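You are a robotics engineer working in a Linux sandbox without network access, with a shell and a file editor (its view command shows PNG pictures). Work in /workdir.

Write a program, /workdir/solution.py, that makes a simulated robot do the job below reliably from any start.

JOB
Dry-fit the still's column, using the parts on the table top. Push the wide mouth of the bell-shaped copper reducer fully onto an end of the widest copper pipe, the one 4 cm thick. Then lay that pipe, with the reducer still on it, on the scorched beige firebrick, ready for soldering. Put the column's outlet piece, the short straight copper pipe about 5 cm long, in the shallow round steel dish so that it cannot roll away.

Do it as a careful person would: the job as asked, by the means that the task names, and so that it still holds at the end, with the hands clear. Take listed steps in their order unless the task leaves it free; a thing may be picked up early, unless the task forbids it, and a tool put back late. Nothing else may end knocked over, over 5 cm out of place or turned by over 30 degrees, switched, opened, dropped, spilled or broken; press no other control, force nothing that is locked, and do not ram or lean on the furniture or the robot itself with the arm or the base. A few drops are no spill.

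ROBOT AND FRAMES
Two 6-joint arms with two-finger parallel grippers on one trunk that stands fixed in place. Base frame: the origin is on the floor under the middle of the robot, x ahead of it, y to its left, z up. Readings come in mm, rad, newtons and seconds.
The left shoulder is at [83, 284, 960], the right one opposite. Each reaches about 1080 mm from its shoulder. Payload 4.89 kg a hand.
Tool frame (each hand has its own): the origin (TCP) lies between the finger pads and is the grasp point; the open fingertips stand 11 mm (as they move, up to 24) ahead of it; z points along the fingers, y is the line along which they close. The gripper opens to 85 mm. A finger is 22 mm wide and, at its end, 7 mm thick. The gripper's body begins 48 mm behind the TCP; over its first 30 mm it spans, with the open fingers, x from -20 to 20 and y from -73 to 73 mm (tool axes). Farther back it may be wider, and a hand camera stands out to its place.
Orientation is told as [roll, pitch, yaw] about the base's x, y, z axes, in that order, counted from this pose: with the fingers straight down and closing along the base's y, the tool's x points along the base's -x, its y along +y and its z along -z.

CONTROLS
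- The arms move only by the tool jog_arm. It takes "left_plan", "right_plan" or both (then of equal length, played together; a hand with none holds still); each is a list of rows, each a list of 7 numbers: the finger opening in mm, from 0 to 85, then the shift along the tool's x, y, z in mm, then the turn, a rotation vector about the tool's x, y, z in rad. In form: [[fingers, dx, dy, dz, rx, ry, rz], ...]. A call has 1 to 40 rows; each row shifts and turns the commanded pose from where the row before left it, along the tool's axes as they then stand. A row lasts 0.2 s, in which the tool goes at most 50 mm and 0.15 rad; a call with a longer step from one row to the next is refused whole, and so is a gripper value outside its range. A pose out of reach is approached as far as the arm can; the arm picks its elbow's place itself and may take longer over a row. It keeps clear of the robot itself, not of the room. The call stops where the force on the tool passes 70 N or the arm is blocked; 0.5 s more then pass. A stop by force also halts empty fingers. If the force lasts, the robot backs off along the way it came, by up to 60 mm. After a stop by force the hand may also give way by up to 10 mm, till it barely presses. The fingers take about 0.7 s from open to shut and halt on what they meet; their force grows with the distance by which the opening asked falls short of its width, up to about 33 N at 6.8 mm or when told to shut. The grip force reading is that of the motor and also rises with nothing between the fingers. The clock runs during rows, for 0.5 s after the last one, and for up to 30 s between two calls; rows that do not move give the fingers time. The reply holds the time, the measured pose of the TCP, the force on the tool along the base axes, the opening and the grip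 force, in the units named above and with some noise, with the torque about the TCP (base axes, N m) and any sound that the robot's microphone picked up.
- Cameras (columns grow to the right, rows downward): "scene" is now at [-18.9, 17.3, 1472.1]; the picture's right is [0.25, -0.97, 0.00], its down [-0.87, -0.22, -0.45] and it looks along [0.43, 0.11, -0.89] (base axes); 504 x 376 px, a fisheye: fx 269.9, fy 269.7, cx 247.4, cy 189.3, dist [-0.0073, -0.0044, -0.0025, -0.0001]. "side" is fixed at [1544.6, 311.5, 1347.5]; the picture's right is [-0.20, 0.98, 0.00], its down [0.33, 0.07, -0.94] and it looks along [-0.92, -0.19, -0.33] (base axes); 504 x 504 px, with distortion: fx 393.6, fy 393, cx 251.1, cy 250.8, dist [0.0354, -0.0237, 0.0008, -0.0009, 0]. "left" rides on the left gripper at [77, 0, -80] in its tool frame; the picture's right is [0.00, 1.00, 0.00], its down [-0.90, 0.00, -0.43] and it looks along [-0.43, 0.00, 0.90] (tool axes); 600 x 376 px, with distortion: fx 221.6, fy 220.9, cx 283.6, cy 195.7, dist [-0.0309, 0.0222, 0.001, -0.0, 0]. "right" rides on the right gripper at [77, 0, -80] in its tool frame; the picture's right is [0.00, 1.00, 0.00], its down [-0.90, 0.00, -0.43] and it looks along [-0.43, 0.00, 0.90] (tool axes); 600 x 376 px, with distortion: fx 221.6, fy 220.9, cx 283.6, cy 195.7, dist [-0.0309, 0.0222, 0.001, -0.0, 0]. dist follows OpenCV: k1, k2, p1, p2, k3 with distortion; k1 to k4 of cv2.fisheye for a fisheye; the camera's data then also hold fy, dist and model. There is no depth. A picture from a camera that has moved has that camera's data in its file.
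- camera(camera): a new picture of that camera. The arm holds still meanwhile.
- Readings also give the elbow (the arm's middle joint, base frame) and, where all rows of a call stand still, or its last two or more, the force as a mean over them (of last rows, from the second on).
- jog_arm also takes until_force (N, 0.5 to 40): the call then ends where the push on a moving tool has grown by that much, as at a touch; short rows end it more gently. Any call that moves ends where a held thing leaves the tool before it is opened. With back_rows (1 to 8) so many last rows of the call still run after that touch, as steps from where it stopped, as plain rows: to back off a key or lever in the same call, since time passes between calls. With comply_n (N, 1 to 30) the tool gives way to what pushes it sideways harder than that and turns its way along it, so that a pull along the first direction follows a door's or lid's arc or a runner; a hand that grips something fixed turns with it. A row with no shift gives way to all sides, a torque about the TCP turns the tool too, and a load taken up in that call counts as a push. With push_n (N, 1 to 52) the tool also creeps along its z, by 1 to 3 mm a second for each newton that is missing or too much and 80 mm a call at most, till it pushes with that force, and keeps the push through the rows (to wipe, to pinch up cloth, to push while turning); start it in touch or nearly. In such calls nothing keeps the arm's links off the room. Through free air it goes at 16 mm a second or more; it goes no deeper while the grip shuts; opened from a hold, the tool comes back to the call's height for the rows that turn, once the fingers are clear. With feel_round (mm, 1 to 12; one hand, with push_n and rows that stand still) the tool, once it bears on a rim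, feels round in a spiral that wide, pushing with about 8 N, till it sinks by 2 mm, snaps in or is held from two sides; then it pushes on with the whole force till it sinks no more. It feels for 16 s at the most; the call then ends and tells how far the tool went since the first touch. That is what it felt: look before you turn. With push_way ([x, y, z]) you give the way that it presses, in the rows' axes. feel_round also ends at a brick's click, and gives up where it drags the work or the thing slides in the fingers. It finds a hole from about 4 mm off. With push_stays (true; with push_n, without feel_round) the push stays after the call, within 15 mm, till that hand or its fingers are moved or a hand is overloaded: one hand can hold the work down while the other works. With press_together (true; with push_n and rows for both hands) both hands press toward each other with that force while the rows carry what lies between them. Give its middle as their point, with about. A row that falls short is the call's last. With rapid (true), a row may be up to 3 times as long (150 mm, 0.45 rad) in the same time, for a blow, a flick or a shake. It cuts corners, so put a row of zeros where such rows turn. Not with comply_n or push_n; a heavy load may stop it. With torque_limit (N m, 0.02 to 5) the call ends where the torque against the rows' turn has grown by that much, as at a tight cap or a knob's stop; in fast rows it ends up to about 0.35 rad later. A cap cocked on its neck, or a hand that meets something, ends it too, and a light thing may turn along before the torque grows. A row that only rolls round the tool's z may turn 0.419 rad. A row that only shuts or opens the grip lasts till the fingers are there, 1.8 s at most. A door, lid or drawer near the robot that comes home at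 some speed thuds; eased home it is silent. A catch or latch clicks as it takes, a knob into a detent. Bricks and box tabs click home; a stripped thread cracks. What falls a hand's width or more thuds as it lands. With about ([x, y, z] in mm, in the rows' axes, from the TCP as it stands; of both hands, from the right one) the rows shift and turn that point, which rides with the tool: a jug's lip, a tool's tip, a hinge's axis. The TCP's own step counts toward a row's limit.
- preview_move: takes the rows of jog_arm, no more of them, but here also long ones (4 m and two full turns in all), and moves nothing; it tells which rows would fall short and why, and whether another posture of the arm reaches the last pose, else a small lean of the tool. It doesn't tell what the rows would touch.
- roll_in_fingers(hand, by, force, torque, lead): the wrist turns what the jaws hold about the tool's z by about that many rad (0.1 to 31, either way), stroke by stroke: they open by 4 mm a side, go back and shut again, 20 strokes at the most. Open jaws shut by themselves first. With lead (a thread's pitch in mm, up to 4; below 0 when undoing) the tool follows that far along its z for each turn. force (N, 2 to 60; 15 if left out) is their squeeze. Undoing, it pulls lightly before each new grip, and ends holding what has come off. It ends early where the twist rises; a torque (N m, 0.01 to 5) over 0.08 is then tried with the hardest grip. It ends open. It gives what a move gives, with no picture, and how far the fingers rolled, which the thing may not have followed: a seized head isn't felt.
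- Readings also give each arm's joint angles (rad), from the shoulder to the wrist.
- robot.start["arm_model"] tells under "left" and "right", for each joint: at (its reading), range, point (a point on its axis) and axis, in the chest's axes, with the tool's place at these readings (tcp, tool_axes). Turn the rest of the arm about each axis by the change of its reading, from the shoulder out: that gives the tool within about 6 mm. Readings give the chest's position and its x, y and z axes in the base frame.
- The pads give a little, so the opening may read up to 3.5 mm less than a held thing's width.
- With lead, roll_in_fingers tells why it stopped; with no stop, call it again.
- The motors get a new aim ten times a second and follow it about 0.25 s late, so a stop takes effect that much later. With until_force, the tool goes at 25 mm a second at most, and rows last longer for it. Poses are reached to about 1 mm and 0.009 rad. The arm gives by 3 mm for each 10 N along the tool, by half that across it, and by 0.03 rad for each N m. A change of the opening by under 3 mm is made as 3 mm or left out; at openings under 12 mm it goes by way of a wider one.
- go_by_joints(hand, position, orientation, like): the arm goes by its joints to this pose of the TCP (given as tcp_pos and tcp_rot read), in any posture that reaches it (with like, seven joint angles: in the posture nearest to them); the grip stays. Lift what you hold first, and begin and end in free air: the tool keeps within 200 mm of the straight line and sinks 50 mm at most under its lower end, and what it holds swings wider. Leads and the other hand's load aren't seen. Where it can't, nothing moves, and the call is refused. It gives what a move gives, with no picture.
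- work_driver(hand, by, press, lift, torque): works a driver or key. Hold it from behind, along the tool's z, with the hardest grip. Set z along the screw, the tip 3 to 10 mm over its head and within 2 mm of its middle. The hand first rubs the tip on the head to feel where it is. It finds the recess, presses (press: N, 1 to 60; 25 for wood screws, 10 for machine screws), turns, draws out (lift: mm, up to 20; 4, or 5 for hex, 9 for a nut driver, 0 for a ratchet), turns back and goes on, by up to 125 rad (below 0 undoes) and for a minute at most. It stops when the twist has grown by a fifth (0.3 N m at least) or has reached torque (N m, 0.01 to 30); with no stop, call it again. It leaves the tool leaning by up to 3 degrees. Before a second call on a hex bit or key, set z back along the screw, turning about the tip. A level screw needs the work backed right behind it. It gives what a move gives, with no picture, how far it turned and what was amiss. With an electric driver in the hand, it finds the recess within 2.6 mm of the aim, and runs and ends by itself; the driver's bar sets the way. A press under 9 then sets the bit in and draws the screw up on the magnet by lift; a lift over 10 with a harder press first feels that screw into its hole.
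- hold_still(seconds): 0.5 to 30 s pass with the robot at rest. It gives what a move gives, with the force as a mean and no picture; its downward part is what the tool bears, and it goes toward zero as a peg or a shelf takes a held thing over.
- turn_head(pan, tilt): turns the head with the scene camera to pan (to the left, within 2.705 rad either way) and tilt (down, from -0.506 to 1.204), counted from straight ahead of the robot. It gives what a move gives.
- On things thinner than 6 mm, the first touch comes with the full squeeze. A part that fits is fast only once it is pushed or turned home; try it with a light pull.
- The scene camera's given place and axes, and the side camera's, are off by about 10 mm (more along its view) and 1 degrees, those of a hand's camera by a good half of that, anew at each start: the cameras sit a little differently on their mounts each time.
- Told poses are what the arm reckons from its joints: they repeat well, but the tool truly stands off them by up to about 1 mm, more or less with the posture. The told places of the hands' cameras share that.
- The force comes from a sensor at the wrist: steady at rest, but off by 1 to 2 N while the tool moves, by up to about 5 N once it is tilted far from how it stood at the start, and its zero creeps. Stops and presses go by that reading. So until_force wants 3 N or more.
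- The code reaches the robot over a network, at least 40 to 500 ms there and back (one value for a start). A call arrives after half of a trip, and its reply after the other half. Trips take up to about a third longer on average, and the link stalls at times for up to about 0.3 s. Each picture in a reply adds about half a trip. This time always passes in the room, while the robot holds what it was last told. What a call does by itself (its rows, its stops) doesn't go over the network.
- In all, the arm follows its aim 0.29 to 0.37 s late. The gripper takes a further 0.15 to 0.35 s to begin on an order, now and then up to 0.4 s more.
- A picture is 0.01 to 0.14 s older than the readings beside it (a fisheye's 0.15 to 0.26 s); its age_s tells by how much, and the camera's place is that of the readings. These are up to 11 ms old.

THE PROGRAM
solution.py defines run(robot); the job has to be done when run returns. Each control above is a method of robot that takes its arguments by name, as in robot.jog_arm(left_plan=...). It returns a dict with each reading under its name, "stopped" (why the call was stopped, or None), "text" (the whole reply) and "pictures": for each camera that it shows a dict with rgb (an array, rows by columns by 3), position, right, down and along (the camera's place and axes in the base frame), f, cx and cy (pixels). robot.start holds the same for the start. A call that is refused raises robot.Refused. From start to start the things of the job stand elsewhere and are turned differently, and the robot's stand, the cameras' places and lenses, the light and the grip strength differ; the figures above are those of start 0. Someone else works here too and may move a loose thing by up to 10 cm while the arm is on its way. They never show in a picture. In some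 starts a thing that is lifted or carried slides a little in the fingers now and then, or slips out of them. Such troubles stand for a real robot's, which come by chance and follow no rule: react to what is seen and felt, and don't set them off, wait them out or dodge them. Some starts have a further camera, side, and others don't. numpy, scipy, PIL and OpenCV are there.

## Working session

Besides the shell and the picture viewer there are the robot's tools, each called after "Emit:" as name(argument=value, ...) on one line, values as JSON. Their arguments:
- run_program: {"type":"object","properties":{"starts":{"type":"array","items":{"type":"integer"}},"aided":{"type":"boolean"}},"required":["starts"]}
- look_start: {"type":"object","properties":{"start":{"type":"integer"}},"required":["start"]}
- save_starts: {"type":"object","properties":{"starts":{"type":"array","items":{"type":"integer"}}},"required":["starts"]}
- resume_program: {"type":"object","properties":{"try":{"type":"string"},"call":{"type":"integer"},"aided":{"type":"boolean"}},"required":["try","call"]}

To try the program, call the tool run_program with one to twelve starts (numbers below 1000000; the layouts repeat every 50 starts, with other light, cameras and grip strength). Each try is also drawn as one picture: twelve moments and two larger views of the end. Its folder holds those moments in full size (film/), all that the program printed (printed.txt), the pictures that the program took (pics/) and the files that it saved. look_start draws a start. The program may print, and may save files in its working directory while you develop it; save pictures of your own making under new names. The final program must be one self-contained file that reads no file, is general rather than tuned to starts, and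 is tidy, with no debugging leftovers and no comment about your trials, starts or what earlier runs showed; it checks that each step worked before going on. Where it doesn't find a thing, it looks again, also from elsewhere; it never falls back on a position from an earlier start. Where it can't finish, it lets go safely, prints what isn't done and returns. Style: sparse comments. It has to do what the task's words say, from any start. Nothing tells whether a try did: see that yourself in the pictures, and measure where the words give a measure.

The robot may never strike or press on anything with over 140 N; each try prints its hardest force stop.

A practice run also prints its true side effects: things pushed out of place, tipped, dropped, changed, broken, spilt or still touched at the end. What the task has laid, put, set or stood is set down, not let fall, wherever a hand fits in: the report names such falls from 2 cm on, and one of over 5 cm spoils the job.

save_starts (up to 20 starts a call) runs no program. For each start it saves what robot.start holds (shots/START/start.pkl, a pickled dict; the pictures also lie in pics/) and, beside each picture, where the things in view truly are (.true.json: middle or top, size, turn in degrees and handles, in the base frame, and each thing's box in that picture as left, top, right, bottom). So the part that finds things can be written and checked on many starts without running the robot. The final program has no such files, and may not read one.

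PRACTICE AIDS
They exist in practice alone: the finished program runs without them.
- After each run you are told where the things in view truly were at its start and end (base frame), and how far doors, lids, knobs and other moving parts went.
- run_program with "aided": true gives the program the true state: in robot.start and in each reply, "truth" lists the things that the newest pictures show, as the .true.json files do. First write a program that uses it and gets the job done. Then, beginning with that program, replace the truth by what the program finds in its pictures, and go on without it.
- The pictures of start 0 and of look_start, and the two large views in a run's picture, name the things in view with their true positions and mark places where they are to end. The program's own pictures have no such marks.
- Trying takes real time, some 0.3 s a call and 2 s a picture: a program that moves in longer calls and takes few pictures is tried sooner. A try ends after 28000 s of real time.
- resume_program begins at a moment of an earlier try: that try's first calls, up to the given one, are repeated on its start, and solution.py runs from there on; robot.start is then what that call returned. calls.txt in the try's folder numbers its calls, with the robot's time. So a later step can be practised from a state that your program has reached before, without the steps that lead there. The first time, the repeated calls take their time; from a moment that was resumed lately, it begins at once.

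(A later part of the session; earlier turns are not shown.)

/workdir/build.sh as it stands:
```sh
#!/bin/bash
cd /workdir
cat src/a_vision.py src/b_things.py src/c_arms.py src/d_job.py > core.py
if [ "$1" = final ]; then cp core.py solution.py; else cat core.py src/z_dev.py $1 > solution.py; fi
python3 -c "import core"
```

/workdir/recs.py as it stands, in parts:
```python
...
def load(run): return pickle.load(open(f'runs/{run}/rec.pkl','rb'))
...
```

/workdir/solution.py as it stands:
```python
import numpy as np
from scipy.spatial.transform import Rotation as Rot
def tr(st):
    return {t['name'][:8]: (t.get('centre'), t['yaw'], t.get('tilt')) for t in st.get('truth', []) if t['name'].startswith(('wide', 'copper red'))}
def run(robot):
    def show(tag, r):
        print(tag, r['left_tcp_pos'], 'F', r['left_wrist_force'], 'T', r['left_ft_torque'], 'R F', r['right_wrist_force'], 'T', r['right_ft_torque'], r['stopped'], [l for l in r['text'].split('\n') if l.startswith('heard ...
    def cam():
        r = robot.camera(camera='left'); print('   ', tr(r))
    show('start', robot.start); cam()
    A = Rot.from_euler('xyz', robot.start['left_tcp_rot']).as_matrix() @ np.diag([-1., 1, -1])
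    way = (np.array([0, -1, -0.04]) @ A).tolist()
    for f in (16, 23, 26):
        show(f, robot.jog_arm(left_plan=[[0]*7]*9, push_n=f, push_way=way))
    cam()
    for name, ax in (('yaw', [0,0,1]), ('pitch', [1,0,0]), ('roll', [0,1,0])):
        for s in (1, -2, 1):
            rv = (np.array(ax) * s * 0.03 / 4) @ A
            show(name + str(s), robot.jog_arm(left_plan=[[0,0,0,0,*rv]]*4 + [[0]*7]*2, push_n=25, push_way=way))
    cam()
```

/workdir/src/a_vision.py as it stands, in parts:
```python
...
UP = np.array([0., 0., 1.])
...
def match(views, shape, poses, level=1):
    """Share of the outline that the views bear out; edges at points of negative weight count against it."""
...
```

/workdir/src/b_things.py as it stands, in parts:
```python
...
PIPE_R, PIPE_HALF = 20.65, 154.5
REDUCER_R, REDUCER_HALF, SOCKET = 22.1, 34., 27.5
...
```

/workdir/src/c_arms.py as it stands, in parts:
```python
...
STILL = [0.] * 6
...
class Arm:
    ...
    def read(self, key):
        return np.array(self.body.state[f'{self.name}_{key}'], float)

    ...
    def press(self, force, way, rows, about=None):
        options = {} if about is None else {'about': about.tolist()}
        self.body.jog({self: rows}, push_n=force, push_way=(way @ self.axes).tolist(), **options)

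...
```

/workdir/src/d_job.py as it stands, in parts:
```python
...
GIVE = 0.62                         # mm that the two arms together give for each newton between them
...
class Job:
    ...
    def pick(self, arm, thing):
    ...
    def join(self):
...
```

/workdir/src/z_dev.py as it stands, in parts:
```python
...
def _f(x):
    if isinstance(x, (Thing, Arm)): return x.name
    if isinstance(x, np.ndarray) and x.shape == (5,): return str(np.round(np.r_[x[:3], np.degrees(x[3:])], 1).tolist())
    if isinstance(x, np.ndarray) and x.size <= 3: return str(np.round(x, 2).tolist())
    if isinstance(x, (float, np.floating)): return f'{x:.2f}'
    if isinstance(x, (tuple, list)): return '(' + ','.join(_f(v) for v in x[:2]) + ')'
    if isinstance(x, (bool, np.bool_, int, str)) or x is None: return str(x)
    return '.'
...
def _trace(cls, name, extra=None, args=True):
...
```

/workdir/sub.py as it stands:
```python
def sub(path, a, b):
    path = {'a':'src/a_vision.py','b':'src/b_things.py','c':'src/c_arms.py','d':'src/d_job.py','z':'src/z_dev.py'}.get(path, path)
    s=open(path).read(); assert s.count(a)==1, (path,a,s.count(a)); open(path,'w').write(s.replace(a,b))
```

Emit:
resume_program(try="016_start0", call=75, aided=true)

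```text
start 0: the program ran to its end; ended at 189 s after 15 calls; force stops 0; side effects: column pipe is still touched; reducer is still touched; picture: runs/017_start0/film.png
truly, at the start (base frame, mm): wide copper pipe middle [703.0, 38.0, 911.0], turned -94.0 degrees; firebrick top [600.0, -330.0, 922.0], turned 90.0 degrees; short copper pipe middle [864.0, 280.0, 898.0], turned -5.0 degrees; steel parts dish middle [595.0, 541.0, 912.0], turned 83.0 degrees; medium copper pipe middle [626.0, 292.0, 901.0], turned -23.0 degrees; 29 cm thin copper pipe middle [688.0, 254.0, 898.0], turned -22.0 degrees; eighth bend of the large copper sheet middle [727.0, 354.0, 890.0], turned to -0.0 degrees (shut 0.0, open 45.0); ninth bend of the large copper sheet middle [727.0, 411.0, 890.0], turned to -0.0 degrees (shut 0.0, open 45.0); seventh bend of the large copper sheet middle [727.0, 298.0, 890.0], turned to 0.0 degrees (shut 0.0, open 45.0); tenth bend of the large copper sheet middle [727.0, 468.0, 890.0], turned to -0.0 degrees (shut 0.0, open 45.0); copper tee middle [726.0, 513.0, 909.0], turned -40.0 degrees; copper tee middle [752.0, 492.0, 902.0], turned -35.0 degrees; large copper sheet middle [727.0, 241.0, 890.0], turned 90.0 degrees; eleventh bend of the large copper sheet middle [727.0, 525.0, 890.0], turned to -0.0 degrees (shut 0.0, open 45.0); sixth bend of the large copper sheet middle [728.0, 184.0, 890.0], turned to 0.0 degrees (shut 0.0, open 45.0); shallow copper elbow middle [817.0, 433.0, 900.0], turned -158.0 degrees
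truly, at the end (base frame, mm): wide copper pipe middle [705.0, -223.0, 965.0], turned 0.0 degrees; firebrick top [600.0, -330.0, 922.0], turned 90.0 degrees; short copper pipe middle [864.0, 280.0, 898.0], turned -5.0 degrees; steel parts dish middle [595.0, 541.0, 912.0], turned 83.0 degrees; copper reducer coupling middle [705.0, -62.0, 968.0], turned 0.0 degrees; first bend of the large copper sheet middle [728.0, -99.0, 890.0], turned to -0.0 degrees (shut 0.0, open 45.0); second bend of the large copper sheet middle [728.0, -43.0, 890.0], turned to -0.0 degrees (shut 0.0, open 45.0); third bend of the large copper sheet middle [728.0, 14.0, 890.0], turned to 0.0 degrees (shut 0.0, open 45.0); fourth bend of the large copper sheet middle [728.0, 71.0, 890.0], turned to -0.0 degrees (shut 0.0, open 45.0); firebrick middle [600.0, -330.0, 906.0], turned 90.0 degrees; fifth bend of the large copper sheet middle [728.0, 128.0, 890.0], turned to -0.0 degrees (shut 0.0, open 45.0); c-shaped copper sheet middle [895.0, -186.0, 890.0], turned 90.0 degrees; sixth bend of the large copper sheet middle [728.0, 184.0, 890.0], turned to 0.0 degrees (shut 0.0, open 45.0); large copper sheet middle [727.0, 241.0, 890.0], turned 90.0 degrees; 29 cm thin copper pipe middle [688.0, 254.0, 898.0], turned -22.0 degrees; copper rivet middle [981.0, 174.0, 892.0], turned -175.0 degrees
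truly, parts that move: eighth bend of the large copper sheet turns from 0 (shut) to 45 (open) degrees: -0 at the start, -0 to -0 on the way, -0 at the end; ninth bend of the large copper sheet turns from 0 (shut) to 45 (open) degrees: -0 at the start, -0 to -0 on the way, -0 at the end; seventh bend of the large copper sheet turns from 0 (shut) to 45 (open) degrees: 0 at the start, 0 to 0 on the way, 0 at the end; tenth bend of the large copper sheet turns from 0 (shut) to 45 (open) degrees: -0 at the start, -0 to -0 on the way, -0 at the end; eleventh bend of the large copper sheet turns from 0 (shut) to 45 (open) degrees: -0 at the start, -0 to -0 on the way, -0 at the end; sixth bend of the large copper sheet turns from 0 (shut) to 45 (open) degrees: 0 at the start, 0 to 0 on the way, 0 at the end; fifth bend of the large copper sheet turns from 0 (shut) to 45 (open) degrees: -0 at the start, -0 to -0 on the way, -0 at the end; fourth bend of the large copper sheet turns from 0 (shut) to 45 (open) degrees: -0 at the start, -0 to -0 on the way, -0 at the end
start [703.0, -68.4, 971.4] F [0.6, 4.9, -0.2] T [-0.11, -0.14, -0.15] R F [-1.4, -5.5, -5.1] T [0.27, 0.02, 0.15] None []
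    {'wide cop': ([704.0, -214.0, 964.0], 0.0, 87), 'copper r': ([703.0, -50.0, 971.0], 0.0, 87)}
16 [704.0, -74.7, 969.8] F [-0.3, 15.5, -1.1] T [-0.33, -0.15, -0.04] R F [-1.0, -15.8, -3.8] T [0.51, 0.0, 0.0] None []
23 [704.5, -78.1, 969.9] F [0.4, 23.4, -0.9] T [-0.36, -0.07, -0.09] R F [-0.5, -24.0, -3.6] T [0.57, 0.06, 0.01] None []
26 [704.6, -78.9, 969.8] F [-0.4, 26.1, -1.0] T [-0.48, -0.22, -0.2] R F [-0.3, -25.5, -3.8] T [0.52, 0.12, 0.12] None []
    {'wide cop': ([705.0, -222.0, 964.0], 0.0, 88), 'copper r': ([705.0, -61.0, 970.0], 0.0, 87)}
yaw1 [704.6, -78.7, 969.7] F [-1.5, 25.4, -0.5] T [-0.45, -0.34, -0.4] R F [1.3, -24.6, -4.1] T [0.37, 0.29, 0.17] None []
yaw-2 [705.9, -79.4, 969.9] F [2.5, 22.3, -4.2] T [-0.35, -0.43, 0.17] R F [-2.5, -23.4, -0.7] T [0.85, 0.41, 0.04] None ['heard: snap']
yaw1 [704.7, -80.2, 969.8] F [0.0, 25.3, -2.9] T [-0.5, -0.16, -0.24] R F [-1.5, -25.7, -2.5] T [0.86, -0.06, 0.19] None []
pitch1 [704.4, -80.5, 969.9] F [0.9, 24.8, -0.2] T [-0.43, 0.23, 0.11] R F [-2.6, -25.4, -3.6] T [0.5, -0.47, -0.03] None []
pitch-2 [704.4, -80.4, 968.3] F [0.7, 25.3, -3.3] T [0.54, -0.18, 0.04] R F [-1.3, -25.4, -1.5] T [-0.2, 0.1, 0.05] None []
pitch1 [704.8, -80.4, 968.7] F [-0.7, 25.9, -3.9] T [-0.35, -0.81, -0.47] R F [0.5, -26.2, -0.5] T [0.81, 0.77, 0.41] None []
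roll1 [705.2, -80.7, 969.0] F [-0.6, 25.0, -1.9] T [-0.07, -0.44, -0.13] R F [-0.5, -25.5, -2.9] T [0.33, 0.29, -0.01] None []
roll-2 [704.7, -80.5, 968.7] F [0.4, 24.4, -0.3] T [-0.01, 0.53, 0.18] R F [-1.5, -25.0, -4.5] T [0.11, -0.69, -0.19] None []
roll1 [704.8, -81.2, 968.7] F [0.3, 24.2, -1.4] T [0.27, 0.2, 0.16] R F [-1.2, -24.7, -3.2] T [-0.12, -0.35, -0.14] None []
    {'wide cop': ([705.0, -223.0, 965.0], 0.0, 89), 'copper r': ([705.0, -62.0, 968.0], 0.0, 89)}
```

```bash
cd /workdir && python3 - <<'EOF'
from sub import sub
sub('d','''GIVE = 0.62                         # mm that the two arms together give for each newton between them
''','''GIVE, HOLDER_GIVE = 0.66, 0.38      # mm for each newton between the hands: both arms together, the held pipe alone
''')
sub('d','self.depth(end, out) - GIVE * strain @ out < 6','self.depth(end, out) - HOLDER_GIVE * strain @ out < 6')
sub('d','''        """Pushes harder step by step until the joint snaps, then tries it with a light pull."""
        arm = self.fitter
        for force in (16, 23, 26, 30):
            arm.press(force, -out, [STILL] * 9)
            pushed = (arm.force - free) @ out
            depth = self.depth(end, out) - GIVE * pushed
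            if self.body.snapped or not SOCKET / 2 < depth < SOCKET + 3:
                break
        home = self.body.snapped or (pushed > 25 and depth > SOCKET - 3)
''','''        """Pushes harder and rocks the reducer until the joint snaps, then tries it with a light pull."""
        arm = self.fitter
        rock, nod = ([[0, 0, 0, *way * 0.0075 * pivot @ arm.axes] for way in (1, -1, -1, 1) for _ in range(4)]
                     for pivot in (UP, np.cross(out, UP)))
        for force, rows in ((16, [STILL] * 7), (23, [STILL] * 7), (23, rock), (25, nod + rock), (29, rock)):
            arm.press(force, -out, rows + [STILL] * 2)
            pushed = (arm.force - free) @ out
            depth = self.depth(end, out) - HOLDER_GIVE * pushed
            if self.body.snapped or not SOCKET / 2 < depth < SOCKET + 8:
                break
        home = self.body.snapped or (pushed > 25 and depth > SOCKET - 3)
''')
sub('d','''        self.pick(self.holder, self.pipe)
''','''        self.pick(self.holder, self.pipe)
        under = self.origins[self.pipe][2] - PIPE_R
        if abs(under - self.table) < 5:
            self.table = under
''')
sub('z',"""_trace(Arm, 'press', lambda a, *r: f'{_f(a.position)} F {_f(a.force)}', False)""","""_trace(Arm, 'press', lambda a, *r: f"{r[0]} {_f(a.position)} F {_f(a.force)} T {_f(a.read('ft_torque'))}", False)""")
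EOF
./build.sh; cat > summ.py <<'EOF'
import sys,glob,re
for d in sorted(glob.glob(f'runs/{sys.argv[1]}_start*'), key=lambda s:int(s.split('start')[1])):
    L=open(d+'/log.txt').read().split('\n')
    print('==',d, [l.split('->')[1][6:] for l in L if ' survey ' in l and '->' in l])
    out=[]
    for l in L:
        w=l.split()
        if len(w)<3: continue
        r=' '.join(w[2:])
        if r.startswith('settle'): m=re.match(r'settle (\D+) (\S+) \[([^\]]*)\]',r); out.append(f"{m[1][:5]}:{m[2]}")
        elif r.startswith('search'): m=re.findall(r'\((-?\d\.\d+),\[([\d.-]+), ([\d.-]+)',r); out.append('S'+r.split(') ')[-1][:5]+':'+'/'.join(f'{a}@{float(x):.0f},{float(y):.0f}' for a,x,y in m))
        elif r.startswith('still_there'): out.append('st'+w[-4])
        elif r.startswith('press'): out.append('p'+w[5])
        elif r.startswith(('hook_on','push_home','lift')): out.append(w[2][:4]+':'+r.split('-> ')[1][0]+(' gf'+r.split('gf ')[1].split()[0] if 'gf' in r else ''))
        elif r.startswith(('heard','TROUBLE')): out.append(f'[{w[0]} {r[:70]}]')
        elif r.startswith('see_load') and 'False' in r: out.append('[load?]')
        elif r.startswith('feel_to') and '-> True' in r and ' 5 ->' in r: out.append('[blocked]')
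        elif r.startswith(('swing_clear','tip_over')): out.append('['+w[2]+']')
    print(' '.join(out).replace('p4 p4 p5 ','').replace('heard: ',''))
EOF
python3 summ.py 016; python3 - <<'EOF'
import json,glob
for s in range(40):
    f=glob.glob(f'/workdir/shots/{s}/pics/*.true.json')
    d={}
    for g in f:
        for t in json.load(open(g))['things']: d.setdefault(t['name'],t.get('centre') or t.get('top'))
    if f: print(s, [int(v) for v in d.get('wide copper pipe',[0,0])[:2]], end='; ')
EOF
```

```text
== runs/016_start0 ["table 888.0 mounts ['[79.64, 0.67, -75.39]', '[69.74, 0.27, -71.84]']"]
Swide :0.34@704,38 Sreduc:0.36@775,114/0.17@742,124 Sshort:0.15@814,429/0.15@855,284 Sfireb:0.65@600,-331/0.21@1013,-565 Sdish:0.43@591,540/0.18@991,-523 wide :0.48 st0.47 st0.48 lift:T gf32.8 reduc:0.48 st0.45 st0.42 lift:T gf32.7 p[692.4, p[701.3, p[700.9, p[701.1, hook:T p[704.4, p[704.4, p[704.7, p[705.3, push:F p[714.3, p[705.1, p[705.2, p[704.9, hook:T p[704.7, [222.2 snap] p[705.1, push:T fireb:0.37 pipe :0.39 fireb:0.26 short:0.14 Sshort:0.16@858,289/0.14@818,431 short:0.30 st0.31 st0.41 lift:T gf32.7 dish:0.38 short:0.30
0 [703, 38]; 1 [703, -63]; 2 [703, -13]; 3 [703, 37]; 4 [703, -12]; 5 [703, -13]; 6 [703, 37]; 7 [703, 37]; 8 [703, -12]; 9 [703, -13]; 10 [653, -13]; 11 [703, 37]; 12 [653, -63]; 13 [703, -63]; 14 [653, -13]; 15 [653, 37]; 16 [703, 37]; 17 [703, -13]; 18 [703, -63]; 19 [703, -13]; 20 [653, -13]; 21 [703, -13]; 22 [703, -13]; 23 [703, 37]; 24 [553, -63]; 25 [653, -13]; 26 [703, 37]; 27 [703, -13]; 28 [703, -13]; 29 [703, -13]; 30 [703, 37]; 31 [703, -13]; 32 [703, -63]; 33 [703, -13]; 34 [703, -13]; 35 [703, -13]; 36 [703, -13]; 37 [703, -13]; 38 [703, -13]; 39 [703, -63]; 
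```

Emit:
run_program(starts=[2,3,6,12,24])

```text
start 2: the program ran to its end; ended at 271 s after 157 calls; force stops 0; side effects: none; picture: runs/018_start2/film.png
truly, at the start (base frame, mm): wide copper pipe middle [703.0, -13.0, 911.0], turned -94.0 degrees; firebrick top [600.0, -380.0, 922.0], turned 90.0 degrees; short copper pipe middle [864.0, 230.0, 898.0], turned -5.0 degrees; steel parts dish middle [573.0, 447.0, 912.0], turned 98.0 degrees; first bend of the large copper sheet middle [728.0, -150.0, 890.0], turned to -0.0 degrees (shut 0.0, open 45.0); firebrick middle [600.0, -380.0, 906.0], turned 90.0 degrees; medium copper pipe middle [626.0, 242.0, 901.0], turned -23.0 degrees; second bend of the large copper sheet middle [728.0, -93.0, 890.0], turned to -0.0 degrees (shut 0.0, open 45.0); third bend of the large copper sheet middle [728.0, -36.0, 890.0], turned to 0.0 degrees (shut 0.0, open 45.0); 29 cm thin copper pipe middle [688.0, 204.0, 898.0], turned -22.0 degrees; fourth bend of the large copper sheet middle [728.0, 21.0, 890.0], turned to -0.0 degrees (shut 0.0, open 45.0); seventh bend of the large copper sheet middle [728.0, 247.0, 890.0], turned to 0.0 degrees (shut 0.0, open 45.0); eighth bend of the large copper sheet middle [728.0, 304.0, 890.0], turned to -0.0 degrees (shut 0.0, open 45.0); large copper sheet middle [728.0, 191.0, 890.0], turned 90.0 degrees; ninth bend of the large copper sheet middle [728.0, 361.0, 890.0], turned to -0.0 degrees (shut 0.0, open 45.0); copper reducer coupling middle [774.0, 64.0, 911.0], turned -109.0 degrees
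truly, at the end (base frame, mm): wide copper pipe middle [599.0, -375.0, 942.0], turned -180.0 degrees; firebrick top [600.0, -380.0, 922.0], turned 90.0 degrees; short copper pipe middle [570.0, 445.0, 912.0], turned -6.0 degrees; steel parts dish middle [573.0, 447.0, 912.0], turned 98.0 degrees; firebrick middle [600.0, -380.0, 906.0], turned 90.0 degrees; copper reducer coupling middle [599.0, -215.0, 942.0], turned 0.0 degrees; copper tee middle [729.0, 461.0, 909.0], turned -39.0 degrees; tenth bend of the large copper sheet middle [728.0, 417.0, 890.0], turned to -0.0 degrees (shut 0.0, open 45.0); eleventh bend of the large copper sheet middle [728.0, 474.0, 890.0], turned to -0.0 degrees (shut 0.0, open 45.0); copper tee middle [752.0, 442.0, 902.0], turned -35.0 degrees; medium copper pipe middle [626.0, 242.0, 902.0], turned -23.0 degrees; ninth bend of the large copper sheet middle [728.0, 361.0, 890.0], turned to -0.0 degrees (shut 0.0, open 45.0); twelfth bend of the large copper sheet middle [728.0, 531.0, 890.0], turned to -0.0 degrees (shut 0.0, open 45.0); eighth bend of the large copper sheet middle [728.0, 304.0, 890.0], turned to -0.0 degrees (shut 0.0, open 45.0); flat copper ring middle [558.0, 676.0, 890.0], turned 90.0 degrees; seventh bend of the large copper sheet middle [728.0, 247.0, 890.0], turned to 0.0 degrees (shut 0.0, open 45.0)
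truly, parts that move: first bend of the large copper sheet turns from 0 (shut) to 45 (open) degrees: -0 at the start, -0 to -0 on the way, -0 at the end; second bend of the large copper sheet turns from 0 (shut) to 45 (open) degrees: -0 at the start, -0 to -0 on the way, -0 at the end; third bend of the large copper sheet turns from 0 (shut) to 45 (open) degrees: 0 at the start, 0 to 0 on the way, -0 at the end; fourth bend of the large copper sheet turns from 0 (shut) to 45 (open) degrees: -0 at the start, -0 to -0 on the way, 0 at the end; seventh bend of the large copper sheet turns from 0 (shut) to 45 (open) degrees: 0 at the start, 0 to 0 on the way, 0 at the end; eighth bend of the large copper sheet turns from 0 (shut) to 45 (open) degrees: -0 at the start, -0 to -0 on the way, -0 at the end; ninth bend of the large copper sheet turns from 0 (shut) to 45 (open) degrees: -0 at the start, -0 to -0 on the way, -0 at the end; sixth bend of the large copper sheet turns from 0 (shut) to 45 (open) degrees: 0 at the start, 0 to 0 on the way, 0 at the end
Done.

start 3: the program ran to its end; ended at 559 s after 313 calls; force stops 0; side effects: none; picture: runs/018_start3/film.png
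truly, at the start (base frame, mm): wide copper pipe middle [703.0, 37.0, 911.0], turned -94.0 degrees; firebrick top [600.0, -330.0, 922.0], turned 90.0 degrees; short copper pipe middle [864.0, 280.0, 898.0], turned -5.0 degrees; steel parts dish middle [586.0, 514.0, 912.0], turned -17.0 degrees; medium copper pipe middle [626.0, 292.0, 901.0], turned -23.0 degrees; 29 cm thin copper pipe middle [688.0, 254.0, 898.0], turned -22.0 degrees; eighth bend of the large copper sheet middle [728.0, 354.0, 890.0], turned to -0.0 degrees (shut 0.0, open 45.0); ninth bend of the large copper sheet middle [728.0, 411.0, 890.0], turned to -0.0 degrees (shut 0.0, open 45.0); seventh bend of the large copper sheet middle [728.0, 297.0, 890.0], turned to 0.0 degrees (shut 0.0, open 45.0); tenth bend of the large copper sheet middle [728.0, 468.0, 890.0], turned to -0.0 degrees (shut 0.0, open 45.0); firebrick middle [600.0, -330.0, 906.0], turned 90.0 degrees; copper tee middle [727.0, 513.0, 909.0], turned -40.0 degrees; copper tee middle [752.0, 492.0, 902.0], turned -35.0 degrees; large copper sheet middle [728.0, 241.0, 890.0], turned 90.0 degrees; eleventh bend of the large copper sheet middle [728.0, 524.0, 890.0], turned to -0.0 degrees (shut 0.0, open 45.0); first bend of the large copper sheet middle [728.0, -100.0, 890.0], turned to -0.0 degrees (shut 0.0, open 45.0)
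truly, at the end (base frame, mm): wide copper pipe middle [599.0, -334.0, 942.0], turned 0.0 degrees; firebrick top [600.0, -330.0, 922.0], turned 90.0 degrees; short copper pipe middle [586.0, 513.0, 912.0], turned -5.0 degrees; steel parts dish middle [586.0, 514.0, 912.0], turned -17.0 degrees; firebrick middle [600.0, -330.0, 906.0], turned 90.0 degrees; medium copper pipe middle [626.0, 292.0, 901.0], turned -23.0 degrees; ninth bend of the large copper sheet middle [728.0, 411.0, 890.0], turned to -0.0 degrees (shut 0.0, open 45.0); copper tee middle [727.0, 513.0, 909.0], turned -40.0 degrees; tenth bend of the large copper sheet middle [728.0, 468.0, 890.0], turned to -0.0 degrees (shut 0.0, open 45.0); eighth bend of the large copper sheet middle [728.0, 354.0, 890.0], turned to -0.0 degrees (shut 0.0, open 45.0); copper tee middle [752.0, 492.0, 902.0], turned -35.0 degrees; eleventh bend of the large copper sheet middle [728.0, 524.0, 890.0], turned to -0.0 degrees (shut 0.0, open 45.0); copper reducer coupling middle [601.0, -173.0, 942.0], turned 0.0 degrees; 29 cm thin copper pipe middle [688.0, 254.0, 898.0], turned -22.0 degrees; seventh bend of the large copper sheet middle [728.0, 297.0, 890.0], turned to 0.0 degrees (shut 0.0, open 45.0); twelfth bend of the large copper sheet middle [728.0, 581.0, 890.0], turned to -0.0 degrees (shut 0.0, open 45.0)
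truly, parts that move: eighth bend of the large copper sheet turns from 0 (shut) to 45 (open) degrees: -0 at the start, -0 to -0 on the way, -0 at the end; ninth bend of the large copper sheet turns from 0 (shut) to 45 (open) degrees: -0 at the start, -0 to -0 on the way, -0 at the end; seventh bend of the large copper sheet turns from 0 (shut) to 45 (open) degrees: 0 at the start, 0 to 0 on the way, 0 at the end; tenth bend of the large copper sheet turns from 0 (shut) to 45 (open) degrees: -0 at the start, -0 to -0 on the way, -0 at the end; eleventh bend of the large copper sheet turns from 0 (shut) to 45 (open) degrees: -0 at the start, -0 to -0 on the way, -0 at the end; first bend of the large copper sheet turns from 0 (shut) to 45 (open) degrees: -0 at the start, -0 to -0 on the way, -0 at the end; fifth bend of the large copper sheet turns from 0 (shut) to 45 (open) degrees: -0 at the start, -0 to -0 on the way, -0 at the end; sixth bend of the large copper sheet turns from 0 (shut) to 45 (open) degrees: 0 at the start, 0 to 0 on the way, 0 at the end
TROUBLE 376.7 join the reducer would not go onto the pipe
Done.

start 6: the program ran to its end; ended at 310 s after 170 calls; force stops 0; side effects: none; picture: runs/018_start6/film.png
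truly, at the start (base frame, mm): wide copper pipe middle [703.0, 37.0, 911.0], turned -94.0 degrees; firebrick top [600.0, -330.0, 922.0], turned 90.0 degrees; short copper pipe middle [864.0, 280.0, 898.0], turned -5.0 degrees; steel parts dish middle [581.0, 516.0, 912.0], turned -20.0 degrees; medium copper pipe middle [626.0, 292.0, 901.0], turned -23.0 degrees; 29 cm thin copper pipe middle [688.0, 254.0, 898.0], turned -22.0 degrees
truly, at the end (base frame, mm): wide copper pipe middle [600.0, -327.0, 942.0], turned 0.0 degrees; firebrick top [600.0, -330.0, 922.0], turned 90.0 degrees; short copper pipe middle [580.0, 514.0, 912.0], turned -4.0 degrees; steel parts dish middle [581.0, 516.0, 912.0], turned -20.0 degrees; firebrick middle [600.0, -330.0, 906.0], turned 90.0 degrees; medium copper pipe middle [626.0, 292.0, 901.0], turned -23.0 degrees; ninth bend of the large copper sheet middle [728.0, 411.0, 890.0], turned to -0.0 degrees (shut 0.0, open 45.0); copper tee middle [727.0, 513.0, 909.0], turned -40.0 degrees; tenth bend of the large copper sheet middle [728.0, 468.0, 890.0], turned to -0.0 degrees (shut 0.0, open 45.0); eighth bend of the large copper sheet middle [728.0, 354.0, 890.0], turned to -0.0 degrees (shut 0.0, open 45.0); copper tee middle [752.0, 492.0, 902.0], turned -35.0 degrees; eleventh bend of the large copper sheet middle [728.0, 524.0, 890.0], turned to -0.0 degrees (shut 0.0, open 45.0); 29 cm thin copper pipe middle [688.0, 254.0, 898.0], turned -22.0 degrees; seventh bend of the large copper sheet middle [728.0, 297.0, 890.0], turned to 0.0 degrees (shut 0.0, open 45.0); copper reducer coupling middle [599.0, -166.0, 942.0], turned 0.0 degrees; twelfth bend of the large copper sheet middle [728.0, 581.0, 890.0], turned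 to -0.0 degrees (shut 0.0, open 45.0)
truly, parts that move: fifth bend of the large copper sheet turns from 0 (shut) to 45 (open) degrees: -0 at the start, -0 to -0 on the way, -0 at the end; sixth bend of the large copper sheet turns from 0 (shut) to 45 (open) degrees: 0 at the start, 0 to 0 on the way, 0 at the end; fourth bend of the large copper sheet turns from 0 (shut) to 45 (open) degrees: -0 at the start, -0 to -0 on the way, -0 at the end; tenth bend of the large copper sheet turns from 0 (shut) to 45 (open) degrees: -0 at the start, -0 to -0 on the way, -0 at the end; first bend of the large copper sheet turns from 0 (shut) to 45 (open) degrees: -0 at the start, -0 to -0 on the way, -0 at the end; ninth bend of the large copper sheet turns from 0 (shut) to 45 (open) degrees: -0 at the start, -0 to -0 on the way, -0 at the end; eleventh bend of the large copper sheet turns from 0 (shut) to 45 (open) degrees: -0 at the start, -0 to -0 on the way, -0 at the end; eighth bend of the large copper sheet turns from 0 (shut) to 45 (open) degrees: -0 at the start, -0 to -0 on the way, -0 at the end
Done.

start 12: the program ran to its end; ended at 309 s after 142 calls; force stops 0; side effects: none; picture: runs/018_start12/film.png
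truly, at the start (base frame, mm): wide copper pipe middle [653.0, -63.0, 911.0], turned -94.0 degrees; firebrick top [550.0, -430.0, 922.0], turned 90.0 degrees; short copper pipe middle [814.0, 180.0, 898.0], turned -5.0 degrees; steel parts dish middle [533.0, 399.0, 912.0], turned 87.0 degrees; medium copper pipe middle [576.0, 192.0, 901.0], turned -23.0 degrees; firebrick middle [550.0, -430.0, 906.0], turned 90.0 degrees; first bend of the large copper sheet middle [678.0, -200.0, 890.0], turned to -0.0 degrees (shut 0.0, open 45.0); second bend of the large copper sheet middle [678.0, -143.0, 890.0], turned to -0.0 degrees (shut 0.0, open 45.0); 29 cm thin copper pipe middle [638.0, 154.0, 898.0], turned -22.0 degrees; third bend of the large copper sheet middle [678.0, -86.0, 890.0], turned to 0.0 degrees (shut 0.0, open 45.0); large copper sheet middle [678.0, 141.0, 890.0], turned 90.0 degrees; seventh bend of the large copper sheet middle [678.0, 197.0, 890.0], turned to 0.0 degrees (shut 0.0, open 45.0); sixth bend of the large copper sheet middle [678.0, 84.0, 890.0], turned to 0.0 degrees (shut 0.0, open 45.0); fourth bend of the large copper sheet middle [678.0, -29.0, 890.0], turned to -0.0 degrees (shut 0.0, open 45.0); eighth bend of the large copper sheet middle [678.0, 254.0, 890.0], turned to -0.0 degrees (shut 0.0, open 45.0); fifth bend of the large copper sheet middle [678.0, 27.0, 890.0], turned to -0.0 degrees (shut 0.0, open 45.0)
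truly, at the end (base frame, mm): wide copper pipe middle [550.0, -426.0, 942.0], turned 0.0 degrees; firebrick top [550.0, -430.0, 922.0], turned 90.0 degrees; short copper pipe middle [533.0, 399.0, 912.0], turned -6.0 degrees; steel parts dish middle [533.0, 399.0, 912.0], turned 87.0 degrees; firebrick middle [550.0, -430.0, 906.0], turned 90.0 degrees; copper reducer coupling middle [550.0, -266.0, 942.0], turned 0.0 degrees; copper tee middle [677.0, 413.0, 909.0], turned -40.0 degrees; eleventh bend of the large copper sheet middle [678.0, 424.0, 890.0], turned to 0.0 degrees (shut 0.0, open 45.0); twelfth bend of the large copper sheet middle [678.0, 481.0, 890.0], turned to -0.0 degrees (shut 0.0, open 45.0); copper tee middle [702.0, 392.0, 902.0], turned -35.0 degrees; tenth bend of the large copper sheet middle [678.0, 368.0, 890.0], turned to -0.0 degrees (shut 0.0, open 45.0); ninth bend of the large copper sheet middle [678.0, 311.0, 890.0], turned to -0.0 degrees (shut 0.0, open 45.0); flat copper ring middle [508.0, 626.0, 890.0], turned 90.0 degrees; right-angle copper elbow middle [769.0, 419.0, 900.0], turned 28.0 degrees; eighth bend of the large copper sheet middle [678.0, 254.0, 890.0], turned to -0.0 degrees (shut 0.0, open 45.0); medium copper pipe middle [576.0, 192.0, 901.0], turned -23.0 degrees
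truly, parts that move: first bend of the large copper sheet turns from 0 (shut) to 45 (open) degrees: -0 at the start, -0 to -0 on the way, -0 at the end; second bend of the large copper sheet turns from 0 (shut) to 45 (open) degrees: -0 at the start, -0 to -0 on the way, -0 at the end; third bend of the large copper sheet turns from 0 (shut) to 45 (open) degrees: 0 at the start, 0 to 0 on the way, 0 at the end; seventh bend of the large copper sheet turns from 0 (shut) to 45 (open) degrees: 0 at the start, 0 to 0 on the way, 0 at the end; sixth bend of the large copper sheet turns from 0 (shut) to 45 (open) degrees: 0 at the start, 0 to 0 on the way, 0 at the end; fourth bend of the large copper sheet turns from 0 (shut) to 45 (open) degrees: -0 at the start, -0 to -0 on the way, -0 at the end; eighth bend of the large copper sheet turns from 0 (shut) to 45 (open) degrees: -0 at the start, -0 to -0 on the way, -0 at the end; fifth bend of the large copper sheet turns from 0 (shut) to 45 (open) degrees: -0 at the start, -0 to -0 on the way, -0 at the end
Done.

start 24: the program ran to its end; ended at 303 s after 155 calls; force stops 0; side effects: none; picture: runs/018_start24/film.png
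truly, at the start (base frame, mm): wide copper pipe middle [553.0, -63.0, 911.0], turned -94.0 degrees; firebrick top [450.0, -430.0, 922.0], turned 90.0 degrees; short copper pipe middle [714.0, 180.0, 898.0], turned -5.0 degrees; steel parts dish middle [428.0, 398.0, 912.0], turned 7.0 degrees; medium copper pipe middle [476.0, 192.0, 901.0], turned -23.0 degrees; 29 cm thin copper pipe middle [538.0, 154.0, 898.0], turned -22.0 degrees; seventh bend of the large copper sheet middle [578.0, 197.0, 890.0], turned to 0.0 degrees (shut 0.0, open 45.0); large copper sheet middle [578.0, 141.0, 890.0], turned 90.0 degrees; eighth bend of the large copper sheet middle [578.0, 254.0, 890.0], turned to -0.0 degrees (shut 0.0, open 45.0); sixth bend of the large copper sheet middle [578.0, 84.0, 890.0], turned to 0.0 degrees (shut 0.0, open 45.0); ninth bend of the large copper sheet middle [578.0, 311.0, 890.0], turned to -0.0 degrees (shut 0.0, open 45.0); second bend of the large copper sheet middle [578.0, -143.0, 890.0], turned to -0.0 degrees (shut 0.0, open 45.0); third bend of the large copper sheet middle [578.0, -86.0, 890.0], turned to 0.0 degrees (shut 0.0, open 45.0); first bend of the large copper sheet middle [578.0, -200.0, 890.0], turned to -0.0 degrees (shut 0.0, open 45.0); copper reducer coupling middle [624.0, 14.0, 911.0], turned -109.0 degrees; fifth bend of the large copper sheet middle [578.0, 27.0, 890.0], turned to -0.0 degrees (shut 0.0, open 45.0)
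truly, at the end (base frame, mm): wide copper pipe middle [450.0, -428.0, 942.0], turned 91.0 degrees; firebrick top [450.0, -430.0, 922.0], turned 90.0 degrees; short copper pipe middle [427.0, 398.0, 912.0], turned -6.0 degrees; steel parts dish middle [428.0, 398.0, 912.0], turned 7.0 degrees; copper tee middle [579.0, 411.0, 909.0], turned -39.0 degrees; copper tee middle [602.0, 391.0, 902.0], turned -35.0 degrees; eleventh bend of the large copper sheet middle [578.0, 424.0, 890.0], turned to 0.0 degrees (shut 0.0, open 45.0); firebrick middle [450.0, -430.0, 906.0], turned 90.0 degrees; twelfth bend of the large copper sheet middle [578.0, 481.0, 890.0], turned to -0.0 degrees (shut 0.0, open 45.0); tenth bend of the large copper sheet middle [578.0, 367.0, 890.0], turned to -0.0 degrees (shut 0.0, open 45.0); right-angle copper elbow middle [669.0, 419.0, 900.0], turned 28.0 degrees; ninth bend of the large copper sheet middle [578.0, 311.0, 890.0], turned to -0.0 degrees (shut 0.0, open 45.0); copper reducer coupling middle [448.0, -267.0, 942.0], turned 0.0 degrees; shallow copper elbow middle [668.0, 332.0, 900.0], turned -158.0 degrees; right-angle copper elbow middle [722.0, 398.0, 900.0], turned 12.0 degrees; eighth bend of the large copper sheet middle [578.0, 254.0, 890.0], turned to -0.0 degrees (shut 0.0, open 45.0)
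truly, parts that move: seventh bend of the large copper sheet turns from 0 (shut) to 45 (open) degrees: 0 at the start, 0 to 0 on the way, 0 at the end; eighth bend of the large copper sheet turns from 0 (shut) to 45 (open) degrees: -0 at the start, -0 to -0 on the way, -0 at the end; sixth bend of the large copper sheet turns from 0 (shut) to 45 (open) degrees: 0 at the start, 0 to 0 on the way, 0 at the end; ninth bend of the large copper sheet turns from 0 (shut) to 45 (open) degrees: -0 at the start, -0 to -0 on the way, -0 at the end; second bend of the large copper sheet turns from 0 (shut) to 45 (open) degrees: -0 at the start, -0 to -0 on the way, -0 at the end; third bend of the large copper sheet turns from 0 (shut) to 45 (open) degrees: 0 at the start, 0 to 0 on the way, -0 at the end; first bend of the large copper sheet turns from 0 (shut) to 45 (open) degrees: -0 at the start, -0 to -0 on the way, -0 at the end; fifth bend of the large copper sheet turns from 0 (shut) to 45 (open) degrees: -0 at the start, -0 to -0 on the way, -0 at the end
Done.
```

```bash
cd /workdir && cp core.py tmp/core_018.py; python3 summ.py 018; grep -E 'see_load|line_up|press|depth|hook_on|push_home' runs/018_start3/log.txt | cut -c1-125 | head -50
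```

```text
== runs/018_start2 ["table 889.5 mounts ['[83.4, -2.45, -84.34]', '[79.83, -0.83, -75.15]']"]
Swide :0.38@702,-12 Sreduc:0.34@774,64/0.17@581,-3 Sshort:0.19@853,228/0.16@870,444 Sfireb:0.69@600,-381/0.30@1004,-612 Sdish:0.49@570,447/0.18@987,-562 wide :0.47 st0.11 wide :0.07 Swide :0.28@654,-68/0.18@632,101 wide :0.46 st0.49 st0.48 lift:T gf28.3 reduc:0.50 st0.45 st0.42 lift:T gf28.5 p8 hook:T p16 p23 [175.5 snap] p23 push:T fireb:0.39 pipe :0.41 fireb:0.29 short:0.31 st0.34 st0.40 lift:T gf28.8 dish:0.38 short:0.34
== runs/018_start3 ["table 892.5 mounts ['[72.81, 1.93, -80.8]', '[75.63, -3.03, -80.36]']"]
Swide :0.35@703,37 Sreduc:0.38@774,112/0.18@741,123 Sshort:0.26@862,278/0.18@818,428 Sfireb:0.64@602,-329/0.22@1007,-561 Sdish:0.44@586,513/0.16@987,-516 wide :0.47 st0.47 st0.49 lift:T gf33.8 reduc:0.51 st0.46 st0.44 lift:T gf33.6 p8 hook:T p16 p23 p23 p25 p29 push:F p8 hook:T p16 p23 p23 p25 p29 push:F p8 hook:T p16 p23 p23 p25 p29 push:F p8 hook:T p16 p23 p23 p25 p29 push:F [376.7 TROUBLE in join the reducer would not go onto the pipe] wide :0.46 st0.47 st0.50 lift:T gf33.7 reduc:0.50 st0.45 st0.44 lift:T gf33.2 p8 hook:T p16 p23 [467.7 snap] p23 push:T fireb:0.36 pipe :0.43 fireb:0.27 short:0.29 st0.30 st0.41 lift:T gf33.5 dish:0.40 short:0.31
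== runs/018_start6 ["table 889.5 mounts ['[82.33, -5.88, -89.98]', '[66.8, -7.19, -71.62]']"]
Swide :0.31@703,37/0.12@480,-165 Sreduc:0.46@774,113/0.19@742,125 Sshort:0.19@818,430/0.16@857,275 Sfireb:0.67@598,-330/0.26@1010,-558 Sdish:0.44@581,515/0.15@988,-519 wide :0.38 st0.48 st0.48 lift:T gf34.4 reduc:0.50 st0.44 st0.43 lift:T gf34.8 p8 hook:T p16 [172.7 snap] p23 push:T fireb:0.34 pipe :0.40 fireb:0.25 short:0.20 st0.20 short:0.19 st0.23 short:0.18 Sshort:0.13@808,522/0.12@739,492 Sshort:0.31@862,281/0.17@729,488 short:0.28 st0.32 st0.38 lift:T gf34.7 dish:0.39 short:0.29
== runs/018_start12 ["table 892.5 mounts ['[71.17, -2.53, -67.9]', '[85.98, 4.85, -90.51]']"]
Swide :0.37@654,-63 Sreduc:0.36@724,13/0.13@705,36 Sshort:0.30@814,180/0.19@768,330 Sfireb:0.62@553,-429/0.21@981,-597 Sdish:0.48@532,398/0.20@936,-597 wide :0.37 st0.46 st0.48 lift:T gf28.5 reduc:0.47 st0.45 st0.44 lift:T gf28.6 p8 hook:T p16 [186.3 snap] p23 push:T fireb:0.39 pipe :0.39 fireb:0.27 short:0.32 st0.34 st0.37 lift:T gf29.3 dish:0.42 short:0.28
== runs/018_start24 ["table 889.5 mounts ['[74.06, 0.99, -77.29]', '[77.62, -5.09, -84.34]']"]
Swide :0.35@554,-62 Sreduc:0.34@625,14/0.17@389,205 Sshort:0.34@714,180/0.17@410,136 Sfireb:0.63@450,-429/0.29@859,-662 Sdish:0.43@428,399/0.19@428,364 wide :0.44 st0.17 wide :0.12 Swide :0.26@481,-95 wide :0.40 st0.48 st0.49 lift:T gf39.1 reduc:0.50 st0.46 st0.44 lift:T gf38.6 p8 hook:T p16 p23 [195.0 snap] p23 push:T fireb:0.37 pipe :0.40 fireb:0.26 short:0.27 st0.29 st0.35 lift:T gf39.2 dish:0.42 short:0.30
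 126.1    65 see_load right -> True [14.3, 0.0, 6.8, 179.9, 12.0]
 126.1    65 see_load left -> True [-17.0, -0.1, 2.9, 0.3, -7.8]
 131.7    65 see_load left -> True [-17.0, -0.1, 5.7, 0.5, -12.3]
 134.1    65 see_load left -> True [-17.2, 0.1, 5.6, 0.0, -11.9]
 136.7    66 see_load left -> True [-15.9, -0.0, 10.5, 0.2, -17.8]
 136.7    67 line_up -> ([703.04, -60.17, 971.63],[0.01, 1.0, 0.04]) 
 145.1    67 press -> None 4 [691.6, -47.3, 977.6] F [-0.8, 3.0, -0.8] T [-0.1, -0.15, -0.06]
 149.5    67 press -> None 4 [701.1, -48.3, 978.1] F [-5.9, 4.3, 0.9] T [-0.19, -0.11, -0.23]
 154.7    67 press -> None 5 [700.8, -59.6, 978.1] F [1.5, 1.7, 0.2] T [-0.15, -0.26, -0.05]
 154.7    67 depth -> 14.75 
 157.6    67 press -> None 8 [700.7, -69.3, 977.4] F [2.2, 1.3, -0.2] T [-0.07, -0.24, -0.04]
 157.6    67 depth -> 24.47 
 158.6    67 hook_on [703.04, -60.17, 971.63] [0.01, 1.0, 0.04] 1 -> True 
 161.2    67 press -> None 16 [704.2, -76.0, 977.5] F [-2.7, 15.1, 1.0] T [-0.35, -0.27, -0.22]
 161.2    67 depth -> 31.15 
 163.9    67 press -> None 23 [704.7, -79.1, 977.5] F [-3.0, 23.4, 1.1] T [-0.41, -0.32, -0.35]
 163.9    67 depth -> 34.24 
 168.3    67 press -> None 23 [705.0, -79.4, 977.6] F [-3.1, 24.5, 1.4] T [-0.53, -0.3, -0.29]
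 168.3    67 depth -> 34.54 
 169.5    67 press -> None 25 [706.0, -80.1, 978.2] F [-4.2, 26.3, 2.5] T [-0.86, -0.28, -0.36]
 169.5    67 depth -> 35.16 
 170.8    67 press -> None 29 [706.1, -80.5, 978.1] F [-4.6, 27.1, 2.5] T [-0.73, -0.34, -0.47]
 170.8    67 depth -> 35.57 
 180.3    67 push_home [703.04, -60.17, 971.63] [0.01, 1.0, 0.04] [-1.2, 0.3, -0.1] -> False 
 180.3    67 depth -> 14.07 
 183.2    67 see_load right -> True [16.9, -0.0, 7.0, -180.2, 11.3]
 183.2    67 see_load left -> True [-15.5, -0.1, 10.6, 0.3, -18.3]
 185.6    68 see_load left -> True [-16.3, -0.1, 10.8, 0.2, -18.0]
 188.0    68 see_load left -> True [-16.4, -0.3, 10.9, 0.8, -17.9]
 190.6    69 see_load left -> True [-16.0, -0.3, 10.6, 0.8, -17.9]
 190.6    70 line_up -> ([703.54, -59.42, 974.11],[0.01, 1.0, 0.06]) 
 199.2    70 press -> None 4 [715.7, -47.1, 979.7] F [-2.7, 2.9, 0.4] T [-0.15, -0.26, -0.18]
 203.6    70 press -> None 4 [706.2, -48.4, 979.5] F [1.5, 3.9, 0.6] T [-0.05, -0.37, 0.02]
 208.8    70 press -> None 5 [704.9, -54.6, 979.5] F [-3.6, 1.3, 0.1] T [-0.19, -0.17, -0.16]
 208.8    70 depth -> 10.41 
 211.7    70 press -> None 8 [704.8, -69.4, 979.0] F [-3.8, 1.1, 0.0] T [-0.12, -0.17, -0.16]
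 211.7    70 depth -> 25.21 
 212.7    70 hook_on [703.54, -59.42, 974.11] [0.01, 1.0, 0.06] -1 -> True 
 215.3    70 press -> None 16 [704.9, -75.2, 978.1] F [-2.7, 13.9, 1.7] T [-0.44, -0.1, -0.09]
 215.3    70 depth -> 31.09 
 218.0    70 press -> None 23 [706.3, -78.6, 977.9] F [-5.1, 22.3, 1.1] T [-0.65, -0.4, -0.57]
 218.0    70 depth -> 34.49 
 222.4    70 press -> None 23 [706.5, -79.1, 977.9] F [-5.1, 22.8, 3.1] T [-0.62, -0.02, -0.17]
 222.4    70 depth -> 34.99 
 223.4    70 press -> None 25 [706.4, -79.8, 977.8] F [-5.0, 24.2, 2.8] T [-0.67, -0.2, -0.32]
 223.4    70 depth -> 35.70 
 224.4    70 press -> None 29 [706.4, -79.8, 977.8] F [-4.8, 24.8, 1.6] T [-0.77, -0.38, -0.51]
 224.4    70 depth -> 35.70 
 233.6    70 push_home [703.54, -59.42, 974.11] [0.01, 1.0, 0.06] [-1.9, 0.5, 0.2] -> False 
 233.6    70 depth -> 16.58 
```

```bash
cd /workdir && awk '$2>138 && $2<172' runs/018_start3/calls.txt | tr '\n' ';'; grep -E 'rest left' runs/018_start3/log.txt | head -3; for s in 2 6 12 24; do grep -E 'press -> None (4|16|23)|line_up|snap' runs/018_start$s/log.txt | cut -c14-125 | sed '3d'; done; cat > tmp/e1.py <<'EOF'
import numpy as np
from scipy.spatial.transform import Rotation as Rot
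def run(robot):
    def show(tag, r):
        print(tag, r['time'], r['left_tcp_pos'], 'F', r['left_wrist_force'], 'T', r['left_ft_torque'], 'R T', r['right_ft_torque'], r['stopped'], [l for l in r['text'].split('\n') if l.startswith('heard')])
        return r
    r = show('start', robot.start)
    A = Rot.from_euler('xyz', r['left_tcp_rot']).as_matrix() @ np.diag([-1., 1, -1])
    out = np.array([0.01, 1, 0.04]); way = (-out @ A).tolist()
    F0, T0 = np.array([-1.2, 0.3, -0.1]), np.array([-0.08, -0.17, -0.06])
    hold = np.array([-15.9, 0, 10.5]); mid = hold + 20 * np.array([np.cos(-.31), 0, np.sin(-.31)])
    r = show('still', robot.jog_arm(left_plan=[[0]*7]*4, push_n=23, push_way=way))
    for i in range(4):
        F = np.array(r['left_wrist_force']) - F0
        M = np.array(r['left_ft_torque']) - T0 - np.cross(A @ mid / 1000, F)
        Fl = F - (F @ out) * out; M -= (M @ out) * out
        print('   Fl', Fl.round(1), 'M', M.round(2))
        row = [0, *(0.3 * Fl @ A / 4), *(0.06 * M @ A / 4)]
        r = show('relief', robot.jog_arm(left_plan=[row]*4 + [[0]*7]*3, push_n=23, push_way=way, about=mid.tolist()))
    rock = [[0, 0, 0, 0, *(w * 0.0075 * np.cross(out, [0,0,1]) @ A)] for w in (1, -1, -1, 1) for _ in range(4)]
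    r = robot.jog_arm(left_plan=rock, push_n=25, push_way=way); print(r['text'][:300])
EOF
cp tmp/e1.py solution.py
```

```text
67 138.9 s jog_arm;68 140.6 s jog_arm;69 141.6 s jog_arm;70 142.9 s jog_arm;71 145.1 s jog_arm;72 149.5 s jog_arm;73 154.7 s jog_arm;74 157.6 s jog_arm;75 158.6 s jog_arm;76 161.2 s jog_arm;77 163.9 s jog_arm;78 168.3 s jog_arm;79 169.5 s jog_arm;80 170.8 s jog_arm; 120.0    64 rest left -> [0.3, 0.3, 0.5] 
 138.9    67 rest left -> [-1.2, 0.3, -0.1] 
 142.9    67 rest left -> [-1.4, 0.5, -0.5] 
line_up -> ([703.2, -90.85, 967.74],[0.01, 1.0, -0.01]) 
press -> None 4 [691.6, -78.4, 969.7] F [0.1, 3.7, -1.0] T [-0.23, 0.07, 0.05]
press -> None 16 [703.3, -106.0, 969.3] F [0.9, 13.2, -1.9] T [-0.34, 0.04, 0.04]
press -> None 23 [704.5, -109.3, 969.5] F [-0.4, 22.7, -2.0] T [-0.52, 0.05, -0.04]
heard: snap
press -> None 23 [704.1, -110.3, 968.7] F [2.2, 22.2, -3.3] T [-0.35, 0.2, 0.02]
line_up -> ([704.38, -56.95, 970.4],[0.0, 1.0, 0.02]) 
press -> None 4 [692.5, -42.8, 972.1] F [0.6, 3.1, -1.4] T [-0.01, 0.16, 0.04]
press -> None 16 [704.4, -71.3, 970.8] F [0.6, 14.8, -0.4] T [-0.04, -0.01, -0.02]
heard: snap
press -> None 23 [705.3, -74.5, 970.6] F [0.5, 21.6, -0.8] T [-0.07, -0.1, -0.05]
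line_up -> ([656.41, -91.99, 968.27],[0.01, 1.0, -0.01]) 
press -> None 4 [644.5, -77.4, 970.4] F [0.4, 0.8, -1.3] T [-0.06, 0.07, 0.02]
press -> None 16 [656.1, -106.3, 970.6] F [0.6, 14.8, -1.2] T [-0.03, 0.01, 0.07]
heard: snap
press -> None 23 [657.2, -109.6, 970.8] F [1.1, 22.3, -1.8] T [-0.11, 0.26, 0.03]
line_up -> ([554.2, -91.03, 971.67],[-0.01, 1.0, 0.06]) 
press -> None 4 [542.1, -77.5, 975.9] F [0.3, 0.9, -1.4] T [-0.04, 0.07, 0.0]
press -> None 16 [554.0, -105.5, 973.1] F [0.7, 14.8, -1.8] T [-0.44, 0.02, -0.04]
press -> None 23 [554.8, -108.1, 972.1] F [-0.2, 20.8, -1.5] T [-0.21, -0.06, -0.06]
heard: snap
press -> None 23 [554.6, -109.9, 972.3] F [0.0, 22.8, -3.1] T [-0.22, -0.07, -0.25]
```

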